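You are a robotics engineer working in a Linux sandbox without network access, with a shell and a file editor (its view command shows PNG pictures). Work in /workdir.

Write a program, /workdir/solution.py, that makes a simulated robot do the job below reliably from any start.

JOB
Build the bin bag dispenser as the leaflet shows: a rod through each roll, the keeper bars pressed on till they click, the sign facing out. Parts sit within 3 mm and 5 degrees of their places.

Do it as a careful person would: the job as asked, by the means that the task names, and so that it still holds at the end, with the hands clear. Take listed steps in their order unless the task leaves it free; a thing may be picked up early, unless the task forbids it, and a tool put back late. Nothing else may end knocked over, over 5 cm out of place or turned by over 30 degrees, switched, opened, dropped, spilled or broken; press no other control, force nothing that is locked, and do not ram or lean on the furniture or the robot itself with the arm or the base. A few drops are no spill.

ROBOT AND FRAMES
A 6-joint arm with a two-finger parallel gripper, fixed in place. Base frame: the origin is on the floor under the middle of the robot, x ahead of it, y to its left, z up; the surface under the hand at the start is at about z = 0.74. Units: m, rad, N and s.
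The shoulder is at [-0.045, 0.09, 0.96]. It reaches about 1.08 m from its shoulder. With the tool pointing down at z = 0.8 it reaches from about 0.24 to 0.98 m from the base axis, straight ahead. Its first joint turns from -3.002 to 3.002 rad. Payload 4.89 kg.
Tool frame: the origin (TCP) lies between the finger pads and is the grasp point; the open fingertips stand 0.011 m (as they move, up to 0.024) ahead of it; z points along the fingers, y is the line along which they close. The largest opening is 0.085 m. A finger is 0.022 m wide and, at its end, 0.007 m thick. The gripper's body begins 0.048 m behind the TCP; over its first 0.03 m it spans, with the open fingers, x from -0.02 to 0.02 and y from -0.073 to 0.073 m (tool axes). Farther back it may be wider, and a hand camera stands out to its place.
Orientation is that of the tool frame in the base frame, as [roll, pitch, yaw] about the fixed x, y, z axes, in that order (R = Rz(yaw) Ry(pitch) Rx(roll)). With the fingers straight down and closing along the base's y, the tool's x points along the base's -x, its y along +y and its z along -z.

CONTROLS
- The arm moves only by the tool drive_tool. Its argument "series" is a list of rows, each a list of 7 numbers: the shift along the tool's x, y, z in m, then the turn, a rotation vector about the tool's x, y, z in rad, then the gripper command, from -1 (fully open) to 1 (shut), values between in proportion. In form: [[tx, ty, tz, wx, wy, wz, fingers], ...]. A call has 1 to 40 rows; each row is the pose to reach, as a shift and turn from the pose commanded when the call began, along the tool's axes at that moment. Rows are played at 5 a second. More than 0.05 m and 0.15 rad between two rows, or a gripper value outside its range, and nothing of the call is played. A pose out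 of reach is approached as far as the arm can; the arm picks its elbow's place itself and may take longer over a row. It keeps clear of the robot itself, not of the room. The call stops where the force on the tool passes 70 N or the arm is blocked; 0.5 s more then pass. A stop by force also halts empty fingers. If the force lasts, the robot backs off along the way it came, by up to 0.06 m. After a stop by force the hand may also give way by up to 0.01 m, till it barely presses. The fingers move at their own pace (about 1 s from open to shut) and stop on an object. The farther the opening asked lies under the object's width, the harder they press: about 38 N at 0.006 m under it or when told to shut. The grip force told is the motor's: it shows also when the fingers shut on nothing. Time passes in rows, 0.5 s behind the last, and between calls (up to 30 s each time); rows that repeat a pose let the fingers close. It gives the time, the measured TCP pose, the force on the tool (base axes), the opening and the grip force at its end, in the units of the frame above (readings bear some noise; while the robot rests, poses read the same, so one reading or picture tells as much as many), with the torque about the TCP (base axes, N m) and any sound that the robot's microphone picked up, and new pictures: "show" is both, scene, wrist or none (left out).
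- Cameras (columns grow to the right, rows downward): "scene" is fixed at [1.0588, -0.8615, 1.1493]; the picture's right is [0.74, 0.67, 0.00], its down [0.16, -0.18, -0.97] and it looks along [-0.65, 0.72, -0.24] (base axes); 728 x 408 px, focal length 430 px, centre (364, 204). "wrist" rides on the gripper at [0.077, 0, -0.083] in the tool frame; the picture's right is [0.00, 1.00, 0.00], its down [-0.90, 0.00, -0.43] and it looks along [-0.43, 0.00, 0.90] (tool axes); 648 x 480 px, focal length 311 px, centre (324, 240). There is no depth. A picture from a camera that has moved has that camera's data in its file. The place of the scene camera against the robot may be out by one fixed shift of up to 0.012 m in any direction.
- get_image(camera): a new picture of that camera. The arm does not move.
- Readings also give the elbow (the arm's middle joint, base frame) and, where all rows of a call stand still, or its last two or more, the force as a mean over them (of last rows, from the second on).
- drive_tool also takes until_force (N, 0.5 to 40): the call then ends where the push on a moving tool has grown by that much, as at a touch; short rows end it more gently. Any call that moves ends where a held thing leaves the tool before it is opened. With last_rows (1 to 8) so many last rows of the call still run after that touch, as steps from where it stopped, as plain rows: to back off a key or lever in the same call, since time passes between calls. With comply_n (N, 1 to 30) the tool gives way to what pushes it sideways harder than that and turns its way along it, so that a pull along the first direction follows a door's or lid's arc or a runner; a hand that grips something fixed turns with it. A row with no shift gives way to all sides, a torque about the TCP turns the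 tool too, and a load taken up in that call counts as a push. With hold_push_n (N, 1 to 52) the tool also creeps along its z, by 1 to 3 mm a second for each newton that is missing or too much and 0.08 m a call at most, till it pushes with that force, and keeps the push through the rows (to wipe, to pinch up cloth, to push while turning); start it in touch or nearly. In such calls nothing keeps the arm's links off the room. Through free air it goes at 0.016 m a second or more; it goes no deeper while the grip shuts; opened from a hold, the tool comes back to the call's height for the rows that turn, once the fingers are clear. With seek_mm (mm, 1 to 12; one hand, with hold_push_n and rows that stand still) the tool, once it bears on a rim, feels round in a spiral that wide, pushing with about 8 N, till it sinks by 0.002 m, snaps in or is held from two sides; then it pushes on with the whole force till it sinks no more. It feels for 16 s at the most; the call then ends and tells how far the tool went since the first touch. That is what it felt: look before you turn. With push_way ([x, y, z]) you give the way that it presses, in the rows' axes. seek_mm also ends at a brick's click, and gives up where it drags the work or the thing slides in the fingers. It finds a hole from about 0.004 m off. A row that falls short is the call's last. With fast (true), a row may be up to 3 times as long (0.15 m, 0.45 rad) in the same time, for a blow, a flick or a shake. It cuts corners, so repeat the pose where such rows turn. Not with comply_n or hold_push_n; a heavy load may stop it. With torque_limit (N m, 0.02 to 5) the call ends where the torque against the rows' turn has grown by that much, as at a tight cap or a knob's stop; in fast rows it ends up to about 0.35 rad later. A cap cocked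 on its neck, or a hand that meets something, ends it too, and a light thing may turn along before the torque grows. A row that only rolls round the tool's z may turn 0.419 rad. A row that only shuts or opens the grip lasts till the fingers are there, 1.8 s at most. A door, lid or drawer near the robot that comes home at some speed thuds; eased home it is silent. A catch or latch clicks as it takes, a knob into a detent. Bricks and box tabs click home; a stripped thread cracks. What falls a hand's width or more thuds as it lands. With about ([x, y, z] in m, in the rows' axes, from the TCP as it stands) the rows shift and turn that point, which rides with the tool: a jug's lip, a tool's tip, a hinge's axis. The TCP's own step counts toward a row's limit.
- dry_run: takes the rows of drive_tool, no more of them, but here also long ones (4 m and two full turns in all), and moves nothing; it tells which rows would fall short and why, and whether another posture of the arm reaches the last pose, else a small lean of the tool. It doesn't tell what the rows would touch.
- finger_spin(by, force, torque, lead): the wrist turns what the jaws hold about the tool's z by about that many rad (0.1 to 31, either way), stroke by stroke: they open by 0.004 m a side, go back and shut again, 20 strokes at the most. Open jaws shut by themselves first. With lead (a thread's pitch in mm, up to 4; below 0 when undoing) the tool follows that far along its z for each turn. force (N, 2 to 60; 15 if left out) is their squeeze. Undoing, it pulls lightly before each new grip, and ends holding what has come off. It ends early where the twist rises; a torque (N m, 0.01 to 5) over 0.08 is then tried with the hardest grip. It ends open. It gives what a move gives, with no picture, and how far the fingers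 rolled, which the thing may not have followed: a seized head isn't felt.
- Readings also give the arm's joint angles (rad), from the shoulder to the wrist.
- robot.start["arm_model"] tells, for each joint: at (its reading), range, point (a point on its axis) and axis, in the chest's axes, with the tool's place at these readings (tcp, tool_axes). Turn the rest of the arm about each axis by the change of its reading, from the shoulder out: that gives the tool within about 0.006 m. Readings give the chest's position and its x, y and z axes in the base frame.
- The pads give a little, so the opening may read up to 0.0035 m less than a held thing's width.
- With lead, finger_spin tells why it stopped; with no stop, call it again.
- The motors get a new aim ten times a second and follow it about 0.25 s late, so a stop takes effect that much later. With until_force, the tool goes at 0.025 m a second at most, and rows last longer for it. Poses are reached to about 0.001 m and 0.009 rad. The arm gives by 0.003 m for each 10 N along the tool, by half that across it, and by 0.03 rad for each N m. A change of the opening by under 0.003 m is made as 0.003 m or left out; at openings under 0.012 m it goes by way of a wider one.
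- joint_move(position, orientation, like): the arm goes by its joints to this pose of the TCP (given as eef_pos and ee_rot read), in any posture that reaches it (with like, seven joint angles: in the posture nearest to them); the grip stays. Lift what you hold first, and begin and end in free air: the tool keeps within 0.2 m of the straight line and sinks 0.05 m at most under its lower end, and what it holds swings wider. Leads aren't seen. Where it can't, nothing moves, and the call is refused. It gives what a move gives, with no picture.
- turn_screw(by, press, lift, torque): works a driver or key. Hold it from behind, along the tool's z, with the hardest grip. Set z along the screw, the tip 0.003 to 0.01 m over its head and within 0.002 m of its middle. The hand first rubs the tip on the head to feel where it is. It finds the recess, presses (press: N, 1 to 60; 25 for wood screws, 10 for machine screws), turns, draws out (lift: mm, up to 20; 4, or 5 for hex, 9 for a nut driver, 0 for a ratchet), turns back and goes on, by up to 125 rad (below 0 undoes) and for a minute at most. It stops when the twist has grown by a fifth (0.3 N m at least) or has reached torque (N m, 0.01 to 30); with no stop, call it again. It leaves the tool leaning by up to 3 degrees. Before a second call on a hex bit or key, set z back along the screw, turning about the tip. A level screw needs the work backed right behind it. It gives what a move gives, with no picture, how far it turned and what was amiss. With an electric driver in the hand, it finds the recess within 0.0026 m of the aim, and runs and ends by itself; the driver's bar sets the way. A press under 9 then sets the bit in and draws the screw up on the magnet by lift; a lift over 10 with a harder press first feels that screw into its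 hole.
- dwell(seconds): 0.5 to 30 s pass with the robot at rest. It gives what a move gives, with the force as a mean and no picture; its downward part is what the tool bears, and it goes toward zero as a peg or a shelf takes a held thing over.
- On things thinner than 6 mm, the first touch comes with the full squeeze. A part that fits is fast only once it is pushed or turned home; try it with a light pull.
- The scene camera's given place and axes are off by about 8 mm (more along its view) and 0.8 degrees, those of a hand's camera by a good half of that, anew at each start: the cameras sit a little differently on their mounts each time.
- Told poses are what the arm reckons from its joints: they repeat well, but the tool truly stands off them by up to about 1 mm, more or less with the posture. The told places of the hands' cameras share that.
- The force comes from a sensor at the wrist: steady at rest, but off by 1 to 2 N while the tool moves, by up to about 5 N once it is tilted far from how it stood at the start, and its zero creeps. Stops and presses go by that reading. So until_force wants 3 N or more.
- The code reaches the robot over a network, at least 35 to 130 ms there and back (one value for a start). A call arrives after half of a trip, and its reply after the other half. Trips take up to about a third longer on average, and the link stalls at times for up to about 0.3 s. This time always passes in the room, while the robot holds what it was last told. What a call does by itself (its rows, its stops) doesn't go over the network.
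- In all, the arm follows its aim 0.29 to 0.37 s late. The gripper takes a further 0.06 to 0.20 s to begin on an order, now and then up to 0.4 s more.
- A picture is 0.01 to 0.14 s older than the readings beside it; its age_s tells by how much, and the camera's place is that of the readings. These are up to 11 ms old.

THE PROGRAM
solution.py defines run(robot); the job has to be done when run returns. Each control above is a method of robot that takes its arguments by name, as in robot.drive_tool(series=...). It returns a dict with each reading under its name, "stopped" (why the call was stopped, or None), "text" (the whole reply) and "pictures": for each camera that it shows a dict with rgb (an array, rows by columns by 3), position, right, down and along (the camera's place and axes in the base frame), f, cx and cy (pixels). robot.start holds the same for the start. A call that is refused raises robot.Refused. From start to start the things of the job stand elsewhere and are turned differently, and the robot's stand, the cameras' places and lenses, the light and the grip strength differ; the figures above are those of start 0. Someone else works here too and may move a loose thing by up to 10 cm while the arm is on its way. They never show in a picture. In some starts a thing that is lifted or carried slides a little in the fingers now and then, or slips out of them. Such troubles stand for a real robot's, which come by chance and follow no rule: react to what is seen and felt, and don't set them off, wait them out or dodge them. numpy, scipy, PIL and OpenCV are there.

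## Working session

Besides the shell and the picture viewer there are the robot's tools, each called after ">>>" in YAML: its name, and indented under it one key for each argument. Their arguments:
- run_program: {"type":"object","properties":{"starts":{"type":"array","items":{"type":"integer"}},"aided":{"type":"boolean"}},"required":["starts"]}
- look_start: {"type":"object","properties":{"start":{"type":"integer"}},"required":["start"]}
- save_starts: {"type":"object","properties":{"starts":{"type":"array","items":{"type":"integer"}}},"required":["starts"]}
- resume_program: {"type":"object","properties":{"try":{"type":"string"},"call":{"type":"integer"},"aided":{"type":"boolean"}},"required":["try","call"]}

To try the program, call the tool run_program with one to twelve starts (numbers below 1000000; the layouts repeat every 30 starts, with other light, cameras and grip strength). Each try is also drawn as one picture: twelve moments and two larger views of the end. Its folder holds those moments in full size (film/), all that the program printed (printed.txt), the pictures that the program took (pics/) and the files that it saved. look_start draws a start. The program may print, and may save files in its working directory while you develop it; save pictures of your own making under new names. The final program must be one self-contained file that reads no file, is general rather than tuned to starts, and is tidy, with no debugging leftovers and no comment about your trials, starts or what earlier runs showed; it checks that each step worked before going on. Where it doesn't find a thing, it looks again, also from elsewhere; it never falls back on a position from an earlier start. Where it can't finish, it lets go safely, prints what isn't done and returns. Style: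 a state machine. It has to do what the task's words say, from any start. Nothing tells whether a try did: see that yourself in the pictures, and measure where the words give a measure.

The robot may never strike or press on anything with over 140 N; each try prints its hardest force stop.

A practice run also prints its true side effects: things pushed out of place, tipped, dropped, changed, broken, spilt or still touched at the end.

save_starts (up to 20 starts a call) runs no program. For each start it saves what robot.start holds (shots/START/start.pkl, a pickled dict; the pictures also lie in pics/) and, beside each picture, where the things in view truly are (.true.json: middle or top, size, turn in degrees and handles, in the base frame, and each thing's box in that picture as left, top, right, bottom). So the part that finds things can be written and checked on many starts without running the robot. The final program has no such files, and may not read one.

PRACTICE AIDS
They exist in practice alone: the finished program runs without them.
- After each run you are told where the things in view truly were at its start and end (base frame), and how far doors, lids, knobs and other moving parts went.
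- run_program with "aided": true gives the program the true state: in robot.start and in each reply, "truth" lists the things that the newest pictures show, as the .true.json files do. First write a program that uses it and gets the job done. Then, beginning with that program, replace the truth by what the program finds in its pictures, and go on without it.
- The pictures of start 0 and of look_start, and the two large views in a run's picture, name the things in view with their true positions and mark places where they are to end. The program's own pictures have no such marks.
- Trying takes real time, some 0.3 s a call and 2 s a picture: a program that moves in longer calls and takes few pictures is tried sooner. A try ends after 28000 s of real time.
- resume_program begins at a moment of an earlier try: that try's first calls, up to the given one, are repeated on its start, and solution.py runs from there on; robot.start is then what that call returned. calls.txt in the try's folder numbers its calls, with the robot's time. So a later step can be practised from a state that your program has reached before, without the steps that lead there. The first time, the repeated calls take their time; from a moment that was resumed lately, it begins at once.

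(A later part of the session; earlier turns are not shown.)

```bash
cd /workdir; sed -n 303,440p src/h_job.py
```

```text
    def fit_sign(self):
        base, sign = self.bench.base, self.bench.sign
        if sign.carrier is base and sign.tumbled:
            self.read_sign()
        if sign.carrier is not base or not self.seated(sign):
            if not self.fetch_flat(sign):
                return State.SHELVE if sign.on_end and not self.pilot.load else State.UPEND
            self.insert(base, lambda: self.places(sign), SIGN_SLOT_TOP - FLOOR, 12)
        return self.next_state()

    def read_sign(self):
        """Locates the sign and makes sure on which of its faces, and which way up, its print is."""
        sign = self.bench.sign
        for _ in range(2):
            view = self.locate(sign, heading_of(sign.pose.R[:, 0]), 0.3, -sign.pose.R[:, 0])
            for _ in range(2):
                if view.blue_field(sign, self.bench.scene) > 0.08:
                    sign.tumbled = False
                    return
                sign.pose = sign.flipped(math.pi, 0, 0)
            sign.pose = sign.flipped(0, 0, math.pi)
        raise Setback("the print on the sign cannot be made out")

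    # ------------------------------------------------------------ parts that have fallen over

    def slide_clear(self):
        """Slides the part that was found hemmed in to where the fingers can get round it."""
        bench, part = self.bench, self.setback.part
        if not part.on_end and part.carrier in (bench.table, bench.astray):
            self.slide(part, *self.choose_slide(part, self.setback.grips))
        return State.RECOVER

    def tip_keeper(self):
        """Takes a keeper bar by the rim that is uppermost, and sets it down on its groove or on an edge.

        From that edge it falls onto its groove or, if it lay upside down, onto its side.
        """
        keeper, opening = self.first_open(self.bench.keepers), KEEPER_H + 0.005
        places = self.free_places(keeper, keeper.centre, ((0, 0), (3, 0.65), (3, -0.65), (30, 2.22), (30, -2.22)))

        def onward(in_hand):
            return self.choose_place(in_hand, places, opening, [keeper])[0]

        if not self.pilot.load:
            grips = []
            for quarter, way, lean in product(range(4), BOTH_WAYS, (0, 0.3, -0.3, 0.6, -0.6)):
                top = tilted(Pose(keeper.centre, keeper.pose.R), quarter * math.pi / 2) @ Pose((0, 0, KEEPER_H / 2))
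                pose = straddle(top, -way * 0.01, 0.0045 - 0.006 * abs(lean), KEEPER_H, way, lean)
                grips.append((6 * abs(lean) + 10 * (1 - top.R[2, 2]), Grip(pose, KEEPER_H + 0.012)))
            self.take(keeper, self.choose_grip(keeper, grips, onward))
        self.set_down(places, opening)
        return State.RECOVER

    @staticmethod
    def end_grips(part):
        """Leaning grips towards an end of a flat part, across whichever of its faces the fingers can get at."""
        grips = []
        for quarter, way, lean, aside, bite in product(range(4), BOTH_WAYS, (0.6, 0.45, 0.3, -0.6), (0.036, 0.054),
                                                       (0.014, 0.009, 0.0052, 0.004, 0.0032)):
            frame = tilted(Pose(part.centre, part.pose.R), quarter * math.pi / 2)
            width, height = 2 * part.shape.half[[2, 0] if quarter % 2 else [0, 2]]
            pose = straddle(frame @ Pose((0, 0, height / 2 - bite + 0.0115 * math.sin(abs(lean)))),
                            -np.sign(lean) * way * aside, 0, width, way, lean)
            cost = 2 * abs(lean - 0.55) + 20 * aside + 3 * (1 - frame.R[2, 2])
            cost += 1500 * max(0, 0.006 - bite) - 100 * bite
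            grips.append((cost, Grip(pose, width + 0.013)))
        return grips

    def stands(self, part):
        """Where a flat part can stand on its end and then be taken by its upper edge.

        Returns the holder, how far the part enters it, and (cost, pose on the holder) pairs.
        """
        bench, before, stands = self.bench, part.local, []
        if part is bench.sign:
            holder, slots, floor, top, onward = bench.rack, (-RACK_PITCH, 0), RACK_FLOOR, RIB_TOP, self.shelves()
        else:
            holder, slots, floor, top, onward = bench.base, self.free_channels(), FLOOR, CHANNEL_TOP, self.places(part)
        for x, yaw, way in product(slots, (0, math.pi), BOTH_WAYS):
            stand = flat(x, 0, floor + part.shape.hi[1], yaw) @ Pose(R=turn((way * math.pi / 2, 0, 0)))
            stand, troubles = stand @ Pose(-part.shape.middle), []
            part.pose = holder.pose @ stand
            for _ in range(1 + (part is bench.sign)):
                troubles.append(min(self.edge_grip(part, onward)[0], 30))
                part.pose = part.flipped(0, math.pi, 0)
            stands.append((sum(troubles), stand))
        part.local = before
        return holder, top - floor, stands

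    def upend(self):
        """Stands a flat part on its end, where the fingers can change their grip for one on its upper edge."""
        bench = self.bench
        part = self.first_open([*bench.plates, bench.sign])
        holder, entry, stands = self.stands(part)

        def places():
            return [(cost, holder.pose @ stand) for cost, stand in stands]

        def onward(in_hand):
            return self.choose_place(in_hand, places(), part.width_along(in_hand.R[1]) + 0.01, [part])[0]

        if not self.pilot.load:
            self.take(part, self.choose_grip(part, self.end_grips(part), onward))
        self.insert(holder, places, entry, 10 if part in bench.plates else 5)
        part.put_on(bench.astray)
        return self.next_state()

    def shelves(self):
        return [(0, turned_round(self.bench.rack.pose @ flat(x, 0, RACK_FLOOR), way))
                for x, way in product((-RACK_PITCH, 0), BOTH_WAYS)]

    def shelve(self):
        """Turns the sign from its end onto its lower edge, as its slot has no room for a hand that leans."""
        bench, sign = self.bench, self.bench.sign
        _, grip = self.edge_grip(sign, self.shelves())
        if grip is None:
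            return State.UPEND
        self.take(sign, grip)
        self.insert(bench.rack, self.shelves, RIB_TOP - RACK_FLOOR, 5)
        sign.put_on(bench.astray)
        return self.next_state()

    # ------------------------------------------------------------ rolls and rods

    def roll_grips(self, roll, opening, depth):
        """Slanting grips near the top of a standing roll, or grips from above on a lying one.

        A fallen roll may be hemmed in, so it may also be taken near an end or with the fingertips alone.
        """
        if not roll.on_end:
            choices = (0, 0.2, -0.2, 0.4, -0.4), (0, 0.35, -0.35), (0,), (depth,)
            if roll.carrier is self.bench.astray:
                choices = ((0, 0.4, -0.4, 0.8, -0.8), (0, 0.35, -0.35, 0.7, -0.7, 1.0, -1.0),
                           (0, 0.035, -0.035, 0.068, -0.068), (depth, 0.004, -0.002))
            return [(3 * abs(lean) + 3 * abs(tilt) + 30 * abs(along) + 300 * (depth - reach),
                     Grip(straddle(upright(roll.pose), along, reach, roll.width, way, lean, tilt), opening))
                    for way, lean, tilt, along, reach in product(BOTH_WAYS, *choices)]
```

```bash
cd /workdir; cat src/g_worker.py
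```

```text
# ---------------------------------------------------------------- handling parts

Grip = namedtuple("Grip", "pose opening")

HOVER = 0.06
FAN, WIDE_FAN = (5, 30, 55, 80), (-70, -45, -20, 5, 30, 55, 80, 105, 130)
FAN_MIDDLE, FAN_REACH = (0.42, 0.45), 0.62


class HemmedIn(Setback):
    """There is no room for any of the (cost, grip) pairs on a part."""

    def __init__(self, part, grips):
        super().__init__(f"there is no room to take the {part.name}")
        self.part, self.grips = part, grips


def near(a, b):
    return np.linalg.norm(a.p - b.p) < 0.008 and abs(a.R[:, 1] @ b.R[:, 1]) > 0.998


class Worker:
    """Finds, takes, carries and lets go of parts."""

    def __init__(self, robot):
        self.bench = Bench()
        self.pilot = Pilot(robot, self.bench)
        self.arm = self.pilot.arm

    # ------------------------------------------------------------ looking

    def scan(self, azimuths):
        """Pictures of the table from two rings of places round the robot."""
        poses = [Pose(level(azimuth) * radius + UP * (TABLE_Z + rise), hand_axes(azimuth, lean))
                 for way, radius, rise, lean in ((1, 0.54, 0.45, -0.15), (-1, 0.74, 0.42, 0.3))
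                 for azimuth in np.radians(azimuths[::way])]
        return self.shots_from(poses)

    def shots_from(self, poses):
        reachable = map(self.pilot.kinematics.drawn_in, poses)
        return [(self.arm.picture(), self.arm.opening) for _ in self.pilot.tour(reachable)]

    def views(self, shots):
        return [View(picture, opening, self.pilot.camera) for picture, opening in shots]

    def seek(self, thing):
        """Looks for a lost thing round its last place, then all over the table."""
        find = self.bench.find_again if thing.width else self.bench.find
        centre = thing.centre
        for distance, reach in ((0.4, 0.22), (0.52, 0.4)):
            views = [self.pilot.look() for _ in self.pilot.tour(self.pilot.ring(centre, distance))]
            if len(views) > 1 and find(views, thing, centre, reach):
                return
        find(self.views(self.scan(FAN)), thing, FAN_MIDDLE, FAN_REACH)

    def look(self):
        """A new view; gives up the step if it shows that something on the table has been moved."""
        view = self.pilot.look()
        gone = self.bench.gone(view)
        for thing in gone:
            self.bench.lose(thing)
        if gone:
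            raise Setback("no longer in its place: " + ", ".join(thing.name for thing in gone))
        return view

    def locate(self, part, heading=None, distance=0.34, side=None):
        """Looks at a part from above and takes its place from the view, which it returns."""
        bench = self.bench
        if not part.known:
            raise Setback(f"the {part.name} has not been found")
        if side is None and part.upended:
            side = self.near_face(part)
        chain, views = dict.fromkeys([bench.root(part), part]), []
        poses = self.pilot.viewpoints(part, distance, heading_of(part.centre) if heading is None else heading, side)
        if bench.root(part).carrier is bench.astray:        # its height is open, so it takes two views
            views = [self.look() for _ in islice(self.pilot.tour(poses[1:]), 1)]
        missing = None
        for _ in islice(self.pilot.tour(poses), 2):
            view = self.look()
            missing = next((p for p in chain if not bench.confirm(views + [view], p)), None)
            if missing is None:
                return view
        if missing is None:
            raise Setback(f"there is no way to look at the {part.name}")
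        bench.lose(missing)
        raise Setback(f"the {missing.name} is not where it was")

    def near_face(self, part):
        """The normal of the face that a flat part turns to the robot."""
        return part.pose.R[:, 0] * math.copysign(1, (vec(0.3, 0.3, 1.0) - part.centre) @ part.pose.R[:, 0])

    # ------------------------------------------------------------ taking

    @staticmethod
    def short_of(part, pose, distance):
        """Where the open hand is before it comes to a grip: above it, or behind it if a flat part stands on end."""
        return pose.moved(-distance * pose.R[:, 2]) if part.upended else raised(pose, distance)

    def best_grip(self, part, grips, onward):
        """The grip that is easiest both to take and, by `onward(part in hand)`, to go on with, after its trouble."""
        def trouble(grip):
            in_hand, group = self.squared(part, grip.pose.inv() @ part.pose), self.bench.group(part)
            approach = [self.short_of(part, grip.pose, by) for by in (0, 0.015, 0.03)]
            own = self.pilot.trouble(approach, grip.opening, group)
            if own < math.inf:
                own = max(own, self.pilot.trouble([grip.pose], part.width_along(in_hand.R[1]), group))
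            return own + onward(in_hand) if own < math.inf else own

        return cheapest([(cost, grip) for cost, grip in grips if grip.pose.R[2, 2] < -0.25], trouble)

    def choose_grip(self, part, grips, onward):
        _, grip = self.best_grip(part, grips, onward)
        if grip is None:
            raise HemmedIn(part, grips)
        return grip

    def above(self, pose, height):
        return self.pilot.kinematics.drawn_in(raised(pose, height))

    def hover(self, part, grip):
        """Brings the open hand over a part, and makes sure that the part has not been moved meanwhile."""
        bench, located = self.bench, part.pose
        for second_try in (False, True):
            self.pilot.travel(self.pilot.kinematics.drawn_in(self.short_of(part, grip.pose, HOVER)), grip.opening)
            view = self.look()
            root = bench.root(part)
            sharp = bench.confirm([view], root) if root in bench.rods else bench.confirm_as_one(view, root)
            seen = evidence([view], bench.scene, part, slack=4.0)
            if seen.colour > 0.5 and (second_try or sharp and seen.sides > 0.4) and near(part.pose, located):
                return
            self.locate(part)
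            if not near(part.pose, located):
                break
        raise Setback(f"the {part.name} is not under the hand")

    def grasp(self, part, grip):
        """Comes down on a part that has been located and shuts the fingers on it."""
        arm, on_part = self.arm, part.pose.inv() @ grip.pose
        self.hover(part, grip)
        goal = grip.pose.moved((part.pose @ on_part).p - grip.pose.p) if part.round else part.pose @ on_part
        arm.move(self.short_of(part, goal, 0.03))
        if not arm.feel(goal, 7):
            self.pilot.mishaps.append(goal)
            raise Setback(f"the fingers met something on the way down to the {part.name}")
        arm.grip(0.0)
        self.pilot.track()
        if not self.holds(part):
            raise Setback(f"the fingers did not shut on the {part.name}")

    def take(self, part, grip):
        self.grasp(part, grip)
        part.berths = [(part.carrier, part.local)]
        part.put_on(self.bench.hand)
        part.local = self.squared(part, part.local)
        self.withdraw()
        self.measure_load(self.pilot.look())

    @staticmethod
    def squared(part, in_hand):
        """The pose of a part in the hand once the pads have lined it up between them."""
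        R, middle = in_hand.R, part.shape.middle
        grip_point = vec(middle[0], in_hand.inv().p[1], middle[2])
        for axis in [1] if part.round else np.argsort(np.abs(R[1]))[:2]:
            R = turn(np.cross(R[:, axis], unit(R[:, axis] * (1, 0, 1)))) @ R
        return Pose((in_hand @ grip_point) * (1, 0, 1) - R @ grip_point, R)

    def spanned(self, part):
        """The width of a part between the pads."""
        return part.width_along(self.bench.hand.pose.R[:, 1] @ part.pose.R)

    def holds(self, part):
        return -0.0036 < self.arm.opening - self.spanned(part) < 0.003

    def measure_load(self, view):
        """Takes from the view how the held part sits in the fingers."""
        part = self.pilot.load
        if not self.holds(part):
            raise Setback(f"the {part.name} has slipped out")
        if not self.bench.confirm_held(view, part):
            raise Setback(f"the {part.name} sits askew in the fingers")

    # ------------------------------------------------------------ sliding

    def presses(self, part):
        """The (cost, grip) pairs that set the fingertips on top of a lying part, astride it if it is round."""
        frame, opening, presses = upright(Pose(part.centre, part.pose.R)), 0.55 * part.width * part.round, []
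        for along in vec(0, 0.4, -0.4, 0.8, -0.8) * part.shape.half[1]:
            height = 0.1 - cast([part], frame @ (0, along, 0.1), -frame.R[:, 2:].T)[0][0] - 0.15 * opening
            presses += [(30 * abs(along) + 3 * abs(lean) + 3 * abs(tilt),
                         Grip(straddle(frame @ Pose(height * UP), along, 0, opening, way, lean, tilt), opening))
                        for way, lean, tilt in product(BOTH_WAYS, (0, 0.4, -0.4, 0.8, -0.8), (0, 0.3, -0.3))]
        return presses

    def choose_slide(self, part, grips):
        """The level shift after which a part can be had by one of the grips, and how to press on it for that."""
        bench, start, presses = self.bench, part.pose, self.presses(part)
        group = bench.group(part)

        def gaps(shift):
            part.pose = start.moved(shift + 0.002 * UP)
            return np.array([part.gap(other, 0.002) for other in bench.scene if other not in group])

        def easiest_press(shift):
            return cheapest(presses, lambda press: self.pilot.trouble(
                [raised(press.pose, 0.03)] + [press.pose.moved(s * shift) for s in (0, 0.5, 1)], press.opening, group))

        def trouble(shift):
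            if any((gaps(s * shift) < tight - 0.002).any() for s in np.linspace(0.1, 1, 10)):
                return math.inf
            part.pose = start.moved(shift)
            moved = [(cost, Grip(grip.pose.moved(shift), grip.opening)) for cost, grip in grips]
            edge = max(map(bench.over_edge, part.pose @ part.shape.corners[::7]))
            return 5 * edge + easiest_press(shift)[0] + self.best_grip(part, moved, lambda in_hand: 0)[0]

        tight, along = gaps(0), heading_of(start.R[:, 1])
        _, shift = cheapest([(40 * length, length * level(along + math.radians(swing)))
                             for length, swing in product((0.03, 0.06, 0.1, 0.14), range(0, 360, 30))], trouble)
        part.pose = start
        if shift is None:
            raise Setback(f"there is no way to slide the {part.name} clear")
        return shift, easiest_press(shift)[1]

    def slide(self, part, shift, press):
        """Drags a part along under the pressed fingertips; how far it has followed them has to be seen."""
        arm = self.arm
        self.hover(part, press)
        if arm.feel(raised(press.pose, -0.012), 5):
            raise Setback(f"the {part.name} is not felt under the fingers")
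        arm.follow([arm.aim] * 6 + steps(straight(arm.aim, arm.aim.moved(shift)), 0.005),
                   hold_push_n=7, push_way=(-UP @ arm.aim.R).tolist())
        arm.aim = arm.pose
        part.pose, part.tumbled = part.pose.moved(shift), True
        self.bench.lose(part)
        self.withdraw()

    # ------------------------------------------------------------ putting down

    def choose_place(self, in_hand, places, opening, ignore):
        """Of (cost, pose) pairs for a held part, the one that is easiest for the hand, with its trouble."""
        def trouble(place):
            tool = place @ in_hand.inv()
            return self.pilot.trouble([tool, raised(tool, 0.015), raised(tool, 0.035)], opening, ignore)

        return cheapest(places, trouble)

    def bring(self, holder, places, opening, heights):
        """Brings the held part over its place on the holder, looking at both from each of the heights.

        `places` gives the (cost, pose) pairs to choose from. Returns the tool pose that puts the part there.
        """
        bench, part, root = self.bench, self.pilot.load, self.bench.root(holder)
        for just_located in (False, True, True):
            _, place = self.choose_place(part.local, places(), opening, bench.group(part))
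            if place is None or not holder.known:
                raise Setback(f"there is no room to put the {part.name} down")
            on_holder = holder.pose.inv() @ place
            part.berths[1:] = [(holder, on_holder)]
            for height in heights:
                self.pilot.travel(self.above(holder.pose @ on_holder @ part.local.inv(), height))
                view, before = self.pilot.look(), holder.centre
                self.measure_load(view)
                there = bench.confirm_as_one(view, root)
                if not there and (just_located or height < heights[0]):          # the hand may hide its edges
                    there = np.mean([c for p in bench.group(root) for c in view.colours(p, bench.scene)] or [1]) > 0.8
                if not there or np.linalg.norm(holder.centre - before) > 0.01:
                    self.locate(root)
                    break
            else:
                return holder.pose @ on_holder @ part.local.inv()
        raise Setback(f"the {holder.name} cannot be made out under the {part.name}")

    def let_go(self, carrier, opening, pose=None):
        """Opens the fingers and draws them clear; the part is then on the carrier."""
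        self.pilot.track()
        self.pilot.load.put_on(carrier, pose)
        self.arm.grip(opening)
        self.withdraw()

    def withdraw(self):
        here = self.arm.aim
        self.arm.move(raised(here, 0.03), 0.012, rest=0)
        self.arm.move(self.above(here, HOVER))
        self.pilot.track()

    def free_places(self, part, middle, tilts):
        """The (cost, pose) pairs of a part that lies free on the table near a point, for these (cost, tilt) pairs."""
        bench, before, places = self.bench, part.local, []
        group = bench.group(part)
        pairs, shifts = list(product(group, (p for p in bench.scene if p not in group))), (0, 0.08, -0.08, 0.16, -0.16)
        for x, y, yaw in product(shifts, shifts, np.radians(np.arange(0, 360, 30))):
            spot = flat(middle[0] + x, middle[1] + y, bench.table.pose.p[2] + 0.004, yaw)
            poses = [tilted(spot, tilt) @ Pose(-part.shape.middle) for _, tilt in tilts]
            poses = [pose.moved(UP * (spot.p[2] - (pose @ part.shape.corners)[:, 2].min())) for pose in poses]
            part.pose = poses[0]
            corners = part.pose @ part.shape.corners
            if bench.inwards(corners).min() > 0.01 and all(p.gap(other, 0.02) > 0.015 for p, other in pairs):
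                risk = 10 * math.hypot(x, y) + 10 * max(map(bench.over_edge, corners))
                places += [(risk + cost, pose) for (cost, _), pose in zip(tilts, poses)]
        part.local = before
        return places

    def set_down(self, places, opening):
        """Lowers the held part at one of the places till it touches, and lets go; where it then lies has to be seen."""
        part = self.pilot.load
        _, place = self.choose_place(part.local, places, opening, self.bench.group(part))
        if place is None:
            raise Setback(f"there is no room to put the {part.name} down")
        goal = place @ part.local.inv()
        self.pilot.travel(self.above(goal, 0.05))
        self.arm.feel(goal.moved(-0.008 * UP), 4, 0.003)
        self.arm.move(self.arm.aim.moved(0.0015 * UP), rest=0)
        self.let_go(self.bench.astray, opening)
        part.lost = True

    def put_back(self):
        """Sets the held part down where it was taken from or, failing that, on the table."""
        part = self.pilot.load
        carrier, local = part.berths[0]
        berth = carrier.pose @ local
        tilts = [(0, tilt) for tilt in np.radians(np.arange(0, 360, 15 if part.round else 360))]
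        places = [(way < 0, tilted(turned_round(berth, way), tilt)) for way, (_, tilt) in product(BOTH_WAYS, tilts)]
        places += [(20 + cost, pose) for cost, pose in self.free_places(part, berth.p, tilts)]
        self.set_down(places, self.spanned(part) + 0.01)
```

```bash
cd /workdir; cat src/e_bench.py src/f_pilot.py
```

```text
# ---------------------------------------------------------------- the things on the table

ON_TABLE = (0.01, 0.01, 0, 0, 0, 0.1)
IN_SLOT = (0.0003, 0.006, 0, 0, 0.03, 0.003)
SUNK = (0, 0.002, 0.004, 0.04, 0.02, 0)
IN_CRADLE = (0.001, 0.008, 0, 0, 0, 0.01)
IN_REST = (0, 0.008, 0, 0, 0, 0)
CROSSWISE = (0.002, 0, 0.002, 0.02, 0, 0.02)
ASTRAY = (0.004, 0.004, 0.004, 0.05, 0.05, 0.05)
IN_HAND = (0.004, 0.0004, 0.004, 0.004, 0.04, 0.004)
ON_END = (0.002, 0.001, 0.004, 0.05, 0.03, 0.1)
EDGE_ON = (0.0004, 0, 0, 0, 0, 0.004)

STANDING = Pose((0, 0, ROLL_HALF), turn((-math.pi / 2, 0, 0)))


class Bench:
    """What is known of the things on the table."""

    def __init__(self):
        self.table = Part("table", None, local=flat(0, 0, TABLE_Z))
        self.front = None                                   # a pose on the table's front edge, x pointing inwards
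        self.astray = Part("heap", None, self.table)       # carries the parts that lie or lean anyhow
        self.hand = Part("hand", None)
        self.base = Part("base", base_shape(), self.table)
        self.rack = Part("plate rack", rack_shape(), self.table)
        self.rest = Part("rod rest", rest_shape(), self.table)
        self.leaflet = Part("leaflet", leaflet_shape(), self.table)
        self.plates = [Part("side plate", plate_shape(), self.rack, flat(x, 0, RACK_FLOOR), 0.006)
                       for x in (-RACK_PITCH, 0)]
        self.sign = Part("sign", sign_shape(), self.rack, flat(RACK_PITCH, 0, RACK_FLOOR), 0.004)
        self.rods = [Part("rod", rod_shape(), self.rest, flat(x, 0, REST_ROD_Z), 2 * ROD_R)
                     for x in (-REST_PITCH, 0, REST_PITCH)]
        self.rolls = [Part(f"{name} roll", roll_shape(paint), self.table, STANDING, 2 * ROLL_R)
                      for name, paint in (("blue", BLUE), ("green", GREEN), ("black", BLACK))]
        self.keepers = [Part("keeper bar", keeper_shape(), self.table, width=0.016) for _ in range(2)]
        self.parts = [self.base, self.rack, self.rest, self.leaflet, *self.rolls, *self.keepers,
                      *self.plates, self.sign, *self.rods]
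        self.done = set()                                   # the parts that are in their places
        for part in self.parts:
            part.lost = part.carrier is self.table

    @property
    def scene(self):
        return [part for part in self.parts if part.known]

    def inwards(self, points):
        """How far the points are behind the table's front edge; till that is found, in the table's middle."""
        return (self.front.inv() @ points)[..., 0] if self.front else np.full(np.shape(points)[:-1], TABLE_DEPTH / 2)

    def over_edge(self, point):
        """How likely, from 0 to 1, a thing that falls from this point is to end on the floor."""
        return float(np.clip(1 - self.inwards(point) / 0.1, 0, 1))

    def group(self, part):
        """The part and all that it carries."""
        return [part] + [p for p in self.parts if p is not part and p.goes_with(part) and not p.lost]

    def root(self, part):
        """The thing on the table, or in the hand, that carries the part."""
        return part if part.carrier in (self.table, self.astray, self.hand) else self.root(part.carrier)

    def freedom(self, part):
        if part.carrier is self.hand:
            return Freedom(part, EDGE_ON) if part is self.sign else Freedom(part, IN_HAND, self.hand.pose)
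        if part.upended:
            return Freedom(part, ON_END, part.foot)
        if part.carrier in (self.table, self.astray):
            return Freedom(part, ON_TABLE if part.carrier is self.table else ASTRAY, Pose(part.centre))
        if part.round:
            return Freedom(part, IN_REST if part in self.rods else IN_CRADLE, upright(part.pose))
        return Freedom(part, np.maximum(IN_SLOT, SUNK) if part.tumbled else IN_SLOT, Pose(part.centre, part.pose.R))

    def refine(self, views, part, reaches=NARROW):
        """Fits the part together with what carries it and the loose parts on that."""
        loose = [p for p in self.group(self.root(part)) if not p.threaded and p not in self.done]
        fit(views, self.scene, [self.freedom(p) for p in loose], reaches)

    def find_lean(self, views, part):
        """Fits a flat part that stands on its end in a slot, in which it may lean to either side."""
        scene, plumb, tries = self.scene + [part] * part.lost, part.plumb, []
        shifts = np.outer(np.arange(-30, 31) * 0.001, EYE[2])
        turns = np.array(list(product(np.arange(-6, 7) * 0.035, [0], np.arange(-5, 6) * 0.02)))
        for lean in (0, 0.16, -0.16):
            part.pose = plumb
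            part.pose = part.foot @ flat(0, 0, 0, lean) @ part.foot.inv() @ plumb
            align(views, scene, part, part.foot, shifts, turns, 0.2)
            fit(views, scene, [self.freedom(part)], WIDE)
            tries.append((self.merit(views, scene, [part]), part.local))
        part.local = max(tries, key=itemgetter(0))[1]

    def confirm(self, views, part):
        """Tells whether the views show the part about where it is thought to be; if so, takes its place from them."""
        if part in self.rods:
            fit(views, self.scene, [Freedom(part, CROSSWISE)])
            glint = Hunt(views, self.scene, part).merit_of([part.pose])[0]
            return max(evidence(views, self.scene, part).sides, glint) > 0.35
        group = self.group(self.root(part))
        before = [p.local for p in group]
        if part.upended:
            self.find_lean(views, part)
        for reaches in (NARROW, WIDE):
            self.refine(views, part, reaches)
            if self.borne_out(views, part):
                return True
            for p, local in zip(group, before):
                p.local = local
        return False

    def confirm_held(self, view, part):
        """The same for the held part, which may have slid and swung between the pads.

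        The sign is seen edge on, and so only how it lies between them. Little may show of a part that has tumbled.
        """
        def refined():
            self.refine([view], part, FINE)
            seen = evidence([view], self.scene, part)
            sound = seen.colour > 0.5 and (seen.sides if part is self.sign else seen.ends) > 0.3
            sound = sound or part.tumbled and seen.colour > 0.3 and max(seen.sides, seen.ends) > 0.4
            return sound * (seen.sides + seen.ends), part.local

        before = part.local
        if part in self.rods:
            merit, local = HeldRod(view, part).best()
            if merit > 0.75:
                part.local = local
                self.refine([view], part, FINE)
            return merit > 0.75
        merit, local = refined()
        shifts = np.array(list(product(np.arange(-12, 12.1, 0.5), (-0.4, 0, 0.4), np.arange(-6, 12.1)))) / 1000
        turns = np.outer(np.arange(-12, 13) * 0.015, EYE[1])
        for swing in (0, 0.25, -0.25) if part is not self.sign else ():
            if merit < (1.4 if swing else 1.7):
                part.local = Pose(0.015 * UP, turn((0, swing, 0))) @ before.moved(-0.015 * UP)
                for scale in (1, 0.25):
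                    align([view], self.scene, part, self.hand.pose, shifts * scale, turns * scale)
                if (other := refined())[0] > 1.1 * merit:
                    merit, local = other
        part.local = local if merit else before
        return merit > 0

    def confirm_as_one(self, view, thing):
        """The same for a thing on the table and all on it, taken as one piece."""
        before = thing.local
        for reaches in (NARROW, WIDE):
            fit([view], self.scene, [Freedom(thing, ON_TABLE, Pose(thing.centre))], reaches)
            seen = evidence([view], self.scene, *self.group(thing), slack=2.0)
            if seen.sides > 0.5 and seen.ends > 0.3:
                return True
            thing.local = before
        return False

    def borne_out(self, views, part):
        """Tells whether the views bear out the part, by itself or, as they may hide it, with the things on it."""
        def sound(*parts):
            seen = evidence(views, self.scene, *parts)
            return seen.sides > 0.45 and seen.ends > 0.3 and seen.colour > 0.5

        return sound(part) or sound(*(p for p in self.group(part) if not p.threaded))

    def gone(self, view):
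        """The things on the table that the view shows not to be where they were."""
        def missing(part):
            colours = view.colours(part, scene)
            unlike = len(colours) > 60 and np.mean(colours) < 0.2
            return unlike and evidence([view], scene, part, slack=2.0).sides < 0.35

        scene = self.scene
        return [p for p in scene if p.carrier in (self.table, self.astray) and p is not self.leaflet and missing(p)]

    def lose(self, part):
        """Notes that a part has to be looked for."""
        if part.carrier is self.hand:
            part.put_on(self.astray, part.pose.moved(UP * (TABLE_Z + 0.03 - part.centre[2])))
            part.tumbled = True
        else:
            part.berths = [(part.carrier, part.local)]
        for rod in self.rods:
            rod.tumbled |= rod.carrier is part
        part.lost = True

    def calibrate(self, views, reaches, fingers=None):
        freedoms = [self.freedom(part) for part in self.scene]
        fit(views, self.scene, [Freedom(self.table, (0, 0, 0.0005, 0, 0, 0))] + freedoms, reaches, True, fingers)

    def merit(self, views, scene, parts, slack=1.3):
        return np.mean([np.prod(evidence(views, scene, p, slack=3.0 if p in self.rods else slack)) ** (1 / 3)
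                        for p in parts])

    def find(self, views, part, centre, reach, slack=1.3):
        """Searches the views for a thing on the table; tells whether they show it."""
        def has_room():
            return all(part.gap(other, 0.0) >= -0.006 for other in others)

        group, start = self.group(part), part.pose
        others = [p for p in self.scene if p not in group]
        round_about = abs(start.R[2, 1]) > 0.9
        yaws = [0.0] if round_about else np.radians(np.arange(0, 360, 4))
        best = None, 0.0
        for rank, motion in enumerate(search(views, group, centre, reach, yaws, 16)):
            if rank >= 2 and best[1] > 0.72:
                break
            for way in BOTH_WAYS[:1 + (part is self.base)]:       # the base looks much the same from both ends
                part.pose = turned_round(motion @ start, way)
                if has_room():
                    fit(views, others + group, [self.freedom(part)], WIDE)
                    if has_room() and (merit := self.merit(views, others + group, group, slack)) > best[1]:
                        best = part.pose, merit
        for view in views:
            view.maps.clear()
        part.lost = best[1] < 0.55
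        part.pose = start if part.lost else best[0]
        return not part.lost

    def find_again(self, views, part, centre, reach):
        """The same for a lost part, which may be back in a berth or lie anyhow."""
        scene = self.scene
        hunt, best = Hunt(views, scene, part), (0.5, None, part.carrier, part.local)
        for in_berth in self.guesses(hunt, centre, reach):
            merit = hunt.merit_of([part.pose], 0.3 if part.threaded else 0.7)[0]
            if part not in self.rods:
                merit = 0.75 * self.merit(views, scene + [part], [part]) + 0.25 * merit
            merit += 0.06 if in_berth else -self.clash(part, scene)
            best = max(best, (merit, in_berth, part.carrier, part.local), key=itemgetter(0))
            part.lost = True
        _, in_berth, part.carrier, part.local = best
        part.lost, part.tumbled = in_berth is None, part.tumbled or not in_berth
        for thing in dict.fromkeys(self.root(p) for p in scene if in_berth is False and part.gap(p, 0.02) < 0.02):
            self.confirm(views, thing)      # the part may have pushed it
        for rod in self.group(part)[1:] if part in self.rolls and in_berth is False else ():
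            self.lose(rod)
            self.find_again(views, rod, centre, reach)
            rod.lost = False        # a rod that shows nowhere else is still in its roll
        return not part.lost

    @staticmethod
    def clash(part, scene):
        """How much it speaks against a pose that it lies in other things; a thing of the same paint rules it out."""
        return max((20 if part.shape.paints[0] not in other.shape.paints else 9999) * (-0.003 - part.gap(other, -0.003))
                   for other in scene if other is not part.carrier)

    def guesses(self, hunt, centre, reach):
        """Puts the hunted part in each of its likely places in turn, and yields whether that is a berth."""
        part, views, scene = hunt.part, hunt.views, self.scene + [hunt.part]
        for carrier, local in [berth for berth in part.berths if berth[0] is not self.table] + [part.home]:
            part.carrier, part.local = carrier, local
            if not carrier.known or carrier is self.table and not self.find(views, part, centre, reach):
                continue
            if part.upended:
                self.find_lean(views, part)
            elif carrier.shape:
                poses = [part.pose @ Pose((0, shift, 0)) for shift in np.arange(-0.12, 0.12, 0.002)]
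                part.pose = poses[hunt.merit_of(poses, 0.3).argmax()]
            if part not in self.rods:
                fit(views, scene, [self.freedom(part)], WIDE)
            yield True
        for pose, half_turn in product(hunt.poses(centre, reach, 5), (0, math.pi)[:1 + (part in self.plates)]):
            part.put_on(self.astray, upright(pose) if part.round else pose)
            part.pose = part.flipped(0, half_turn, 0)
            if part not in self.rods:
                fit(views, scene, [Freedom(part, np.multiply(ASTRAY, 3), Pose(part.centre))], WIDE)
            for roll in self.rolls if part in self.rods else ():
                if roll.known and part.gap(roll, 0.0) < -0.005 and abs(part.pose.R[:, 1] @ roll.pose.R[:, 1]) > 0.93:
                    part.put_on(roll)
            yield False


# ---------------------------------------------------------------- getting about

def straddle(frame, along, depth, width, way, lean=0.0, tilt=0.0):
    """A tool pose across a long part, the fingertips `depth` past a point of the frame's y axis.

    The hand faces along `way` times that axis, leans along it and tilts about it.
    """
    R = frame.R @ turn((0, tilt, 0)) @ hand_axes(way * math.pi / 2, lean)
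    return Pose(frame @ (0, along, 0) + R[:, 2] * (depth - tips_ahead(width)), R)


def raised(pose, height):
    """The pose drawn back upwards, in the plane between the fingers."""
    closing = pose.R[:, 1]
    return pose.moved(height * unit(UP - closing * closing[2]))


def cheapest(options, trouble):
    """Of (cost, choice) pairs, the least sum of cost and trouble, with its choice."""
    best = math.inf, None
    for cost, choice in sorted(options, key=itemgetter(0)):
        if cost >= best[0]:
            break
        best = min(best, (cost + trouble(choice), choice), key=itemgetter(0))
    return best


class Pilot:
    """Chooses and drives ways for the hand that keep it, and what it holds, clear of the known things."""

    CRUISE = 0.173       # on long ways the empty hand stays this far over the table, above the standing rolls
    CARRY = 0.085        # and a load, which should not have far to fall, this far

    def __init__(self, robot, bench):
        self.arm, self.bench, self.kinematics = Arm(robot), bench, Kinematics(robot.start)
        self.camera = Camera(self.arm.picture(), self.arm.pose)
        self.mishaps = []
        self.track()

    def track(self, pose=None):
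        """Puts the model of the hand where the hand is, or at a pose that is being weighed."""
        self.bench.hand.pose = pose or self.arm.pose

    def look(self):
        view = View(self.arm.picture(), self.arm.opening, self.camera)
        self.arm.pose = view.told @ self.camera.mount.inv()
        self.track()
        return view

    def room(self, pose, opening, limit, ignore=(), floor=0.0):
        """The clearance of the arm, the hand and its load at this pose, as far as it is under `limit`."""
        hand, radius = self.bench.hand, self.kinematics.LINK_RADIUS
        hand.shape = hand_shape(round(opening * 1000))
        self.track(pose)
        scene = [p for p in self.bench.scene if p not in ignore]
        moving, links = [hand] + [p for p in scene if p.goes_with(hand)], self.kinematics.links(pose)
        corners = np.vstack([p.pose @ p.shape.corners for p in moving])
        lowest = min(links[:, 2].min() - radius, corners[:, 2].min())
        farthest = max(self.bench.inwards(links).max() + radius, self.bench.inwards(corners).max())
        room = min(limit, lowest - self.bench.table.pose.p[2] - floor, TABLE_DEPTH - farthest)
        for thing in scene:
            if room > -0.002 and thing not in moving:
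                give = ROLL_SAG if thing.round and thing.carrier is self.bench.base else 0.0     # a hung roll swings
                room = min(room, thing.shape.gap(thing.pose.inv() @ links, room + radius) - radius,
                           *(p.gap(thing, room) + give for p in moving))
        self.track()
        return room

    def trouble(self, poses, opening, ignore=()):
        """How awkward these poses are: 0 where they are roomy and easy to reach, infinite where they cannot be."""
        spare = min(self.kinematics.spare(pose) for pose in poses)
        room = 0.008
        for pose in poses:
            if spare < 0 or (room := self.room(pose, opening, room, ignore)) < -0.001:
                return math.inf
        return 2 * max(0.0, 1 - spare / 0.025) + 5 * (1 - room / 0.008) ** 2 + 4 * self.warnings(poses)

    def warnings(self, poses):
        """How often the hand has met something unforeseen on its way to poses like these."""
        return sum(any(np.less(distances(pose, mishap), (0.04, 0.2)).all() for pose in poses)
                   for mishap in self.mishaps)

    def route(self, goal, opening):
        """Poses along the first clear way to the goal: the direct one if it is near, else up, across and down."""
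        here, kin = self.arm.aim, self.kinematics
        spare = min(0.0, kin.spare(here), kin.spare(goal)) - 0.004
        rises = [None] * int(distances(here, goal)[0] < 0.2) + [0.115, 0.14, 0.17] * bool(self.load)
        rises += [0.2, 0.24, 0.27, 0.3, 0.35, 0.42]
        for margin, shortcut, rise in product((0.01, 0.002), (0.0, 0.05, -0.08, -0.16), rises):
            tight = [min(margin, self.room(pose, opening, 0.02) - 0.002) for pose in (here, goal)]
            if rise is None:
                legs = [(kin.sweep(here, goal), min(tight), 0.0)]
            else:
                tops = [max(p.p[2], TABLE_Z + rise) for p in (here, goal)]
                up, down = ([kin.drawn_in(p.at_height(z)) for z in (min(p.p[2] + 0.05, top), top)]
                            for p, top in zip((here, goal), tops))
                legs = [(straight(here, up[0]), tight[0], 0.0), (straight(*up), tight[0], 0.0),
                        (kin.sweep(up[1], down[1], shortcut), 2 * margin, self.CARRY if self.load else self.CRUISE),
                        (straight(down[1], down[0]), tight[1], 0.0), (straight(down[0], goal), tight[1], 0.0)]
            if all(kin.spare(pose) > spare and self.room(pose, opening, need, floor=floor) >= need - 1e-9
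                   for way, need, floor in legs for pose in steps(way, 0.02)):
                return [pose for way, _, _ in legs if sum(distances(way(0), way(1))) > 1e-4 for pose in steps(way)]
        return None

    def travel(self, goal, opening=None):
        """Goes to a pose in free air, changing the opening of an empty hand on the way."""
        if opening is not None:
            self.arm.asked = opening
        route = self.route(goal, max(self.arm.opening, self.arm.asked))
        if route is None:
            raise Setback("there is no clear way for the hand")
        if not self.arm.follow(route or [goal]):
            self.mishaps.append(goal)
            raise Setback("the arm was held up on its way")
        self.track()

    def aimed_at(self, point, distance, heading, lean):
        """The tool pose that shows the point in the part of the picture that the fingers leave free."""
        R = hand_axes(heading, lean)
        eye = point - distance * R @ self.camera.mount.R @ unit((0, -0.3, 1))
        return Pose(eye - R @ self.camera.mount.p, R)

    def ring(self, point, distance):
        """Up to four poses that show a point from different sides."""
        def clear(pose):
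            return self.kinematics.spare(pose) > 0.005 and self.room(pose, Arm.FULL_OPENING, 0.03) > 0.025

        poses = []
        for swing in (-1.5, 0.0, 1.5, math.pi):
            slants = ((heading_of(point) + swing, 0.35), (heading_of(point) + swing + math.pi, -0.65),
                      (heading_of(point) + swing, 0.1), (heading_of(point) + swing + math.pi, -0.4))
            choices = (self.kinematics.drawn_in(self.aimed_at(point, distance, *slant)) for slant in slants)
            poses.append(next(filter(clear, choices), None))
        return [pose for pose in poses if pose]

    def viewpoints(self, part, distance, heading, side=None):
        """Poses that show the part from different directions, the best first.

        `heading` is the way to face if possible, and `side` a direction from the part in which the eye should be.
        """
        opening = self.arm.opening if self.load else Arm.FULL_OPENING
        clear, ranked = self.camera.beside_hand(opening), []
        points = part.pose @ part.shape.probes[::max(1, len(part.shape.probes) // 60)]
        slants = [(1, lean) for lean in (-0.75, -0.15, 0.05, 0.25, 0.45)]
        if side is not None:
            slants += product((1, 0.75), (-1.0, -0.55, 0.7))
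        for swing, (share, lean) in product(np.radians(np.arange(-180, 180, 30)), slants):
            pose = self.aimed_at(part.centre, share * distance, heading + swing, lean)
            eye = pose @ self.camera.mount @ self.camera.error
            if self.kinematics.spare(pose) < 0.01 or self.room(pose, opening, 0.03) < 0.025:
                continue
            lengths = np.linalg.norm(points - eye.p, axis=1)
            self.track(pose)
            hidden = cast([p for p in self.bench.scene if not p.goes_with(part)], eye.p,
                          (points - eye.p) / lengths[:, None])[0] < lengths - 0.02
            self.track()
            seen = View.sample(clear, self.camera.project(eye.inv() @ points)[0][None])[0] * ~hidden
            merit = 4 * seen.mean() - 0.4 * abs(swing) - abs(lean + 0.1) + share - 4 * self.warnings([pose])
            if self.load:
                merit -= 3 * self.bench.over_edge(pose @ self.load.local @ self.load.shape.middle)
            if side is not None:
                merit += 10 * min(0.5, unit(eye.p - part.centre) @ side)
            ranked.append((merit, unit(eye.p - part.centre), pose))
        chosen = []
        for _, sight, pose in sorted(ranked, key=itemgetter(0), reverse=True):
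            if all(sight @ other < math.cos(0.38) for other, _ in chosen):
                chosen.append((sight, pose))
        return [pose for _, pose in chosen]

    def tour(self, poses):
        """Goes to each of the poses to which there is a way, an empty hand wide open, and yields there."""
        for pose in poses:
            if self.route(pose, self.arm.opening if self.load else Arm.FULL_OPENING) is not None:
                self.travel(pose, None if self.load else Arm.FULL_OPENING)
                yield pose

    @property
    def load(self):
        return next((part for part in self.bench.parts if part.carrier is self.bench.hand), None)

    @property
    def heading(self):
        return heading_of(-self.arm.pose.R[:, 0])
```

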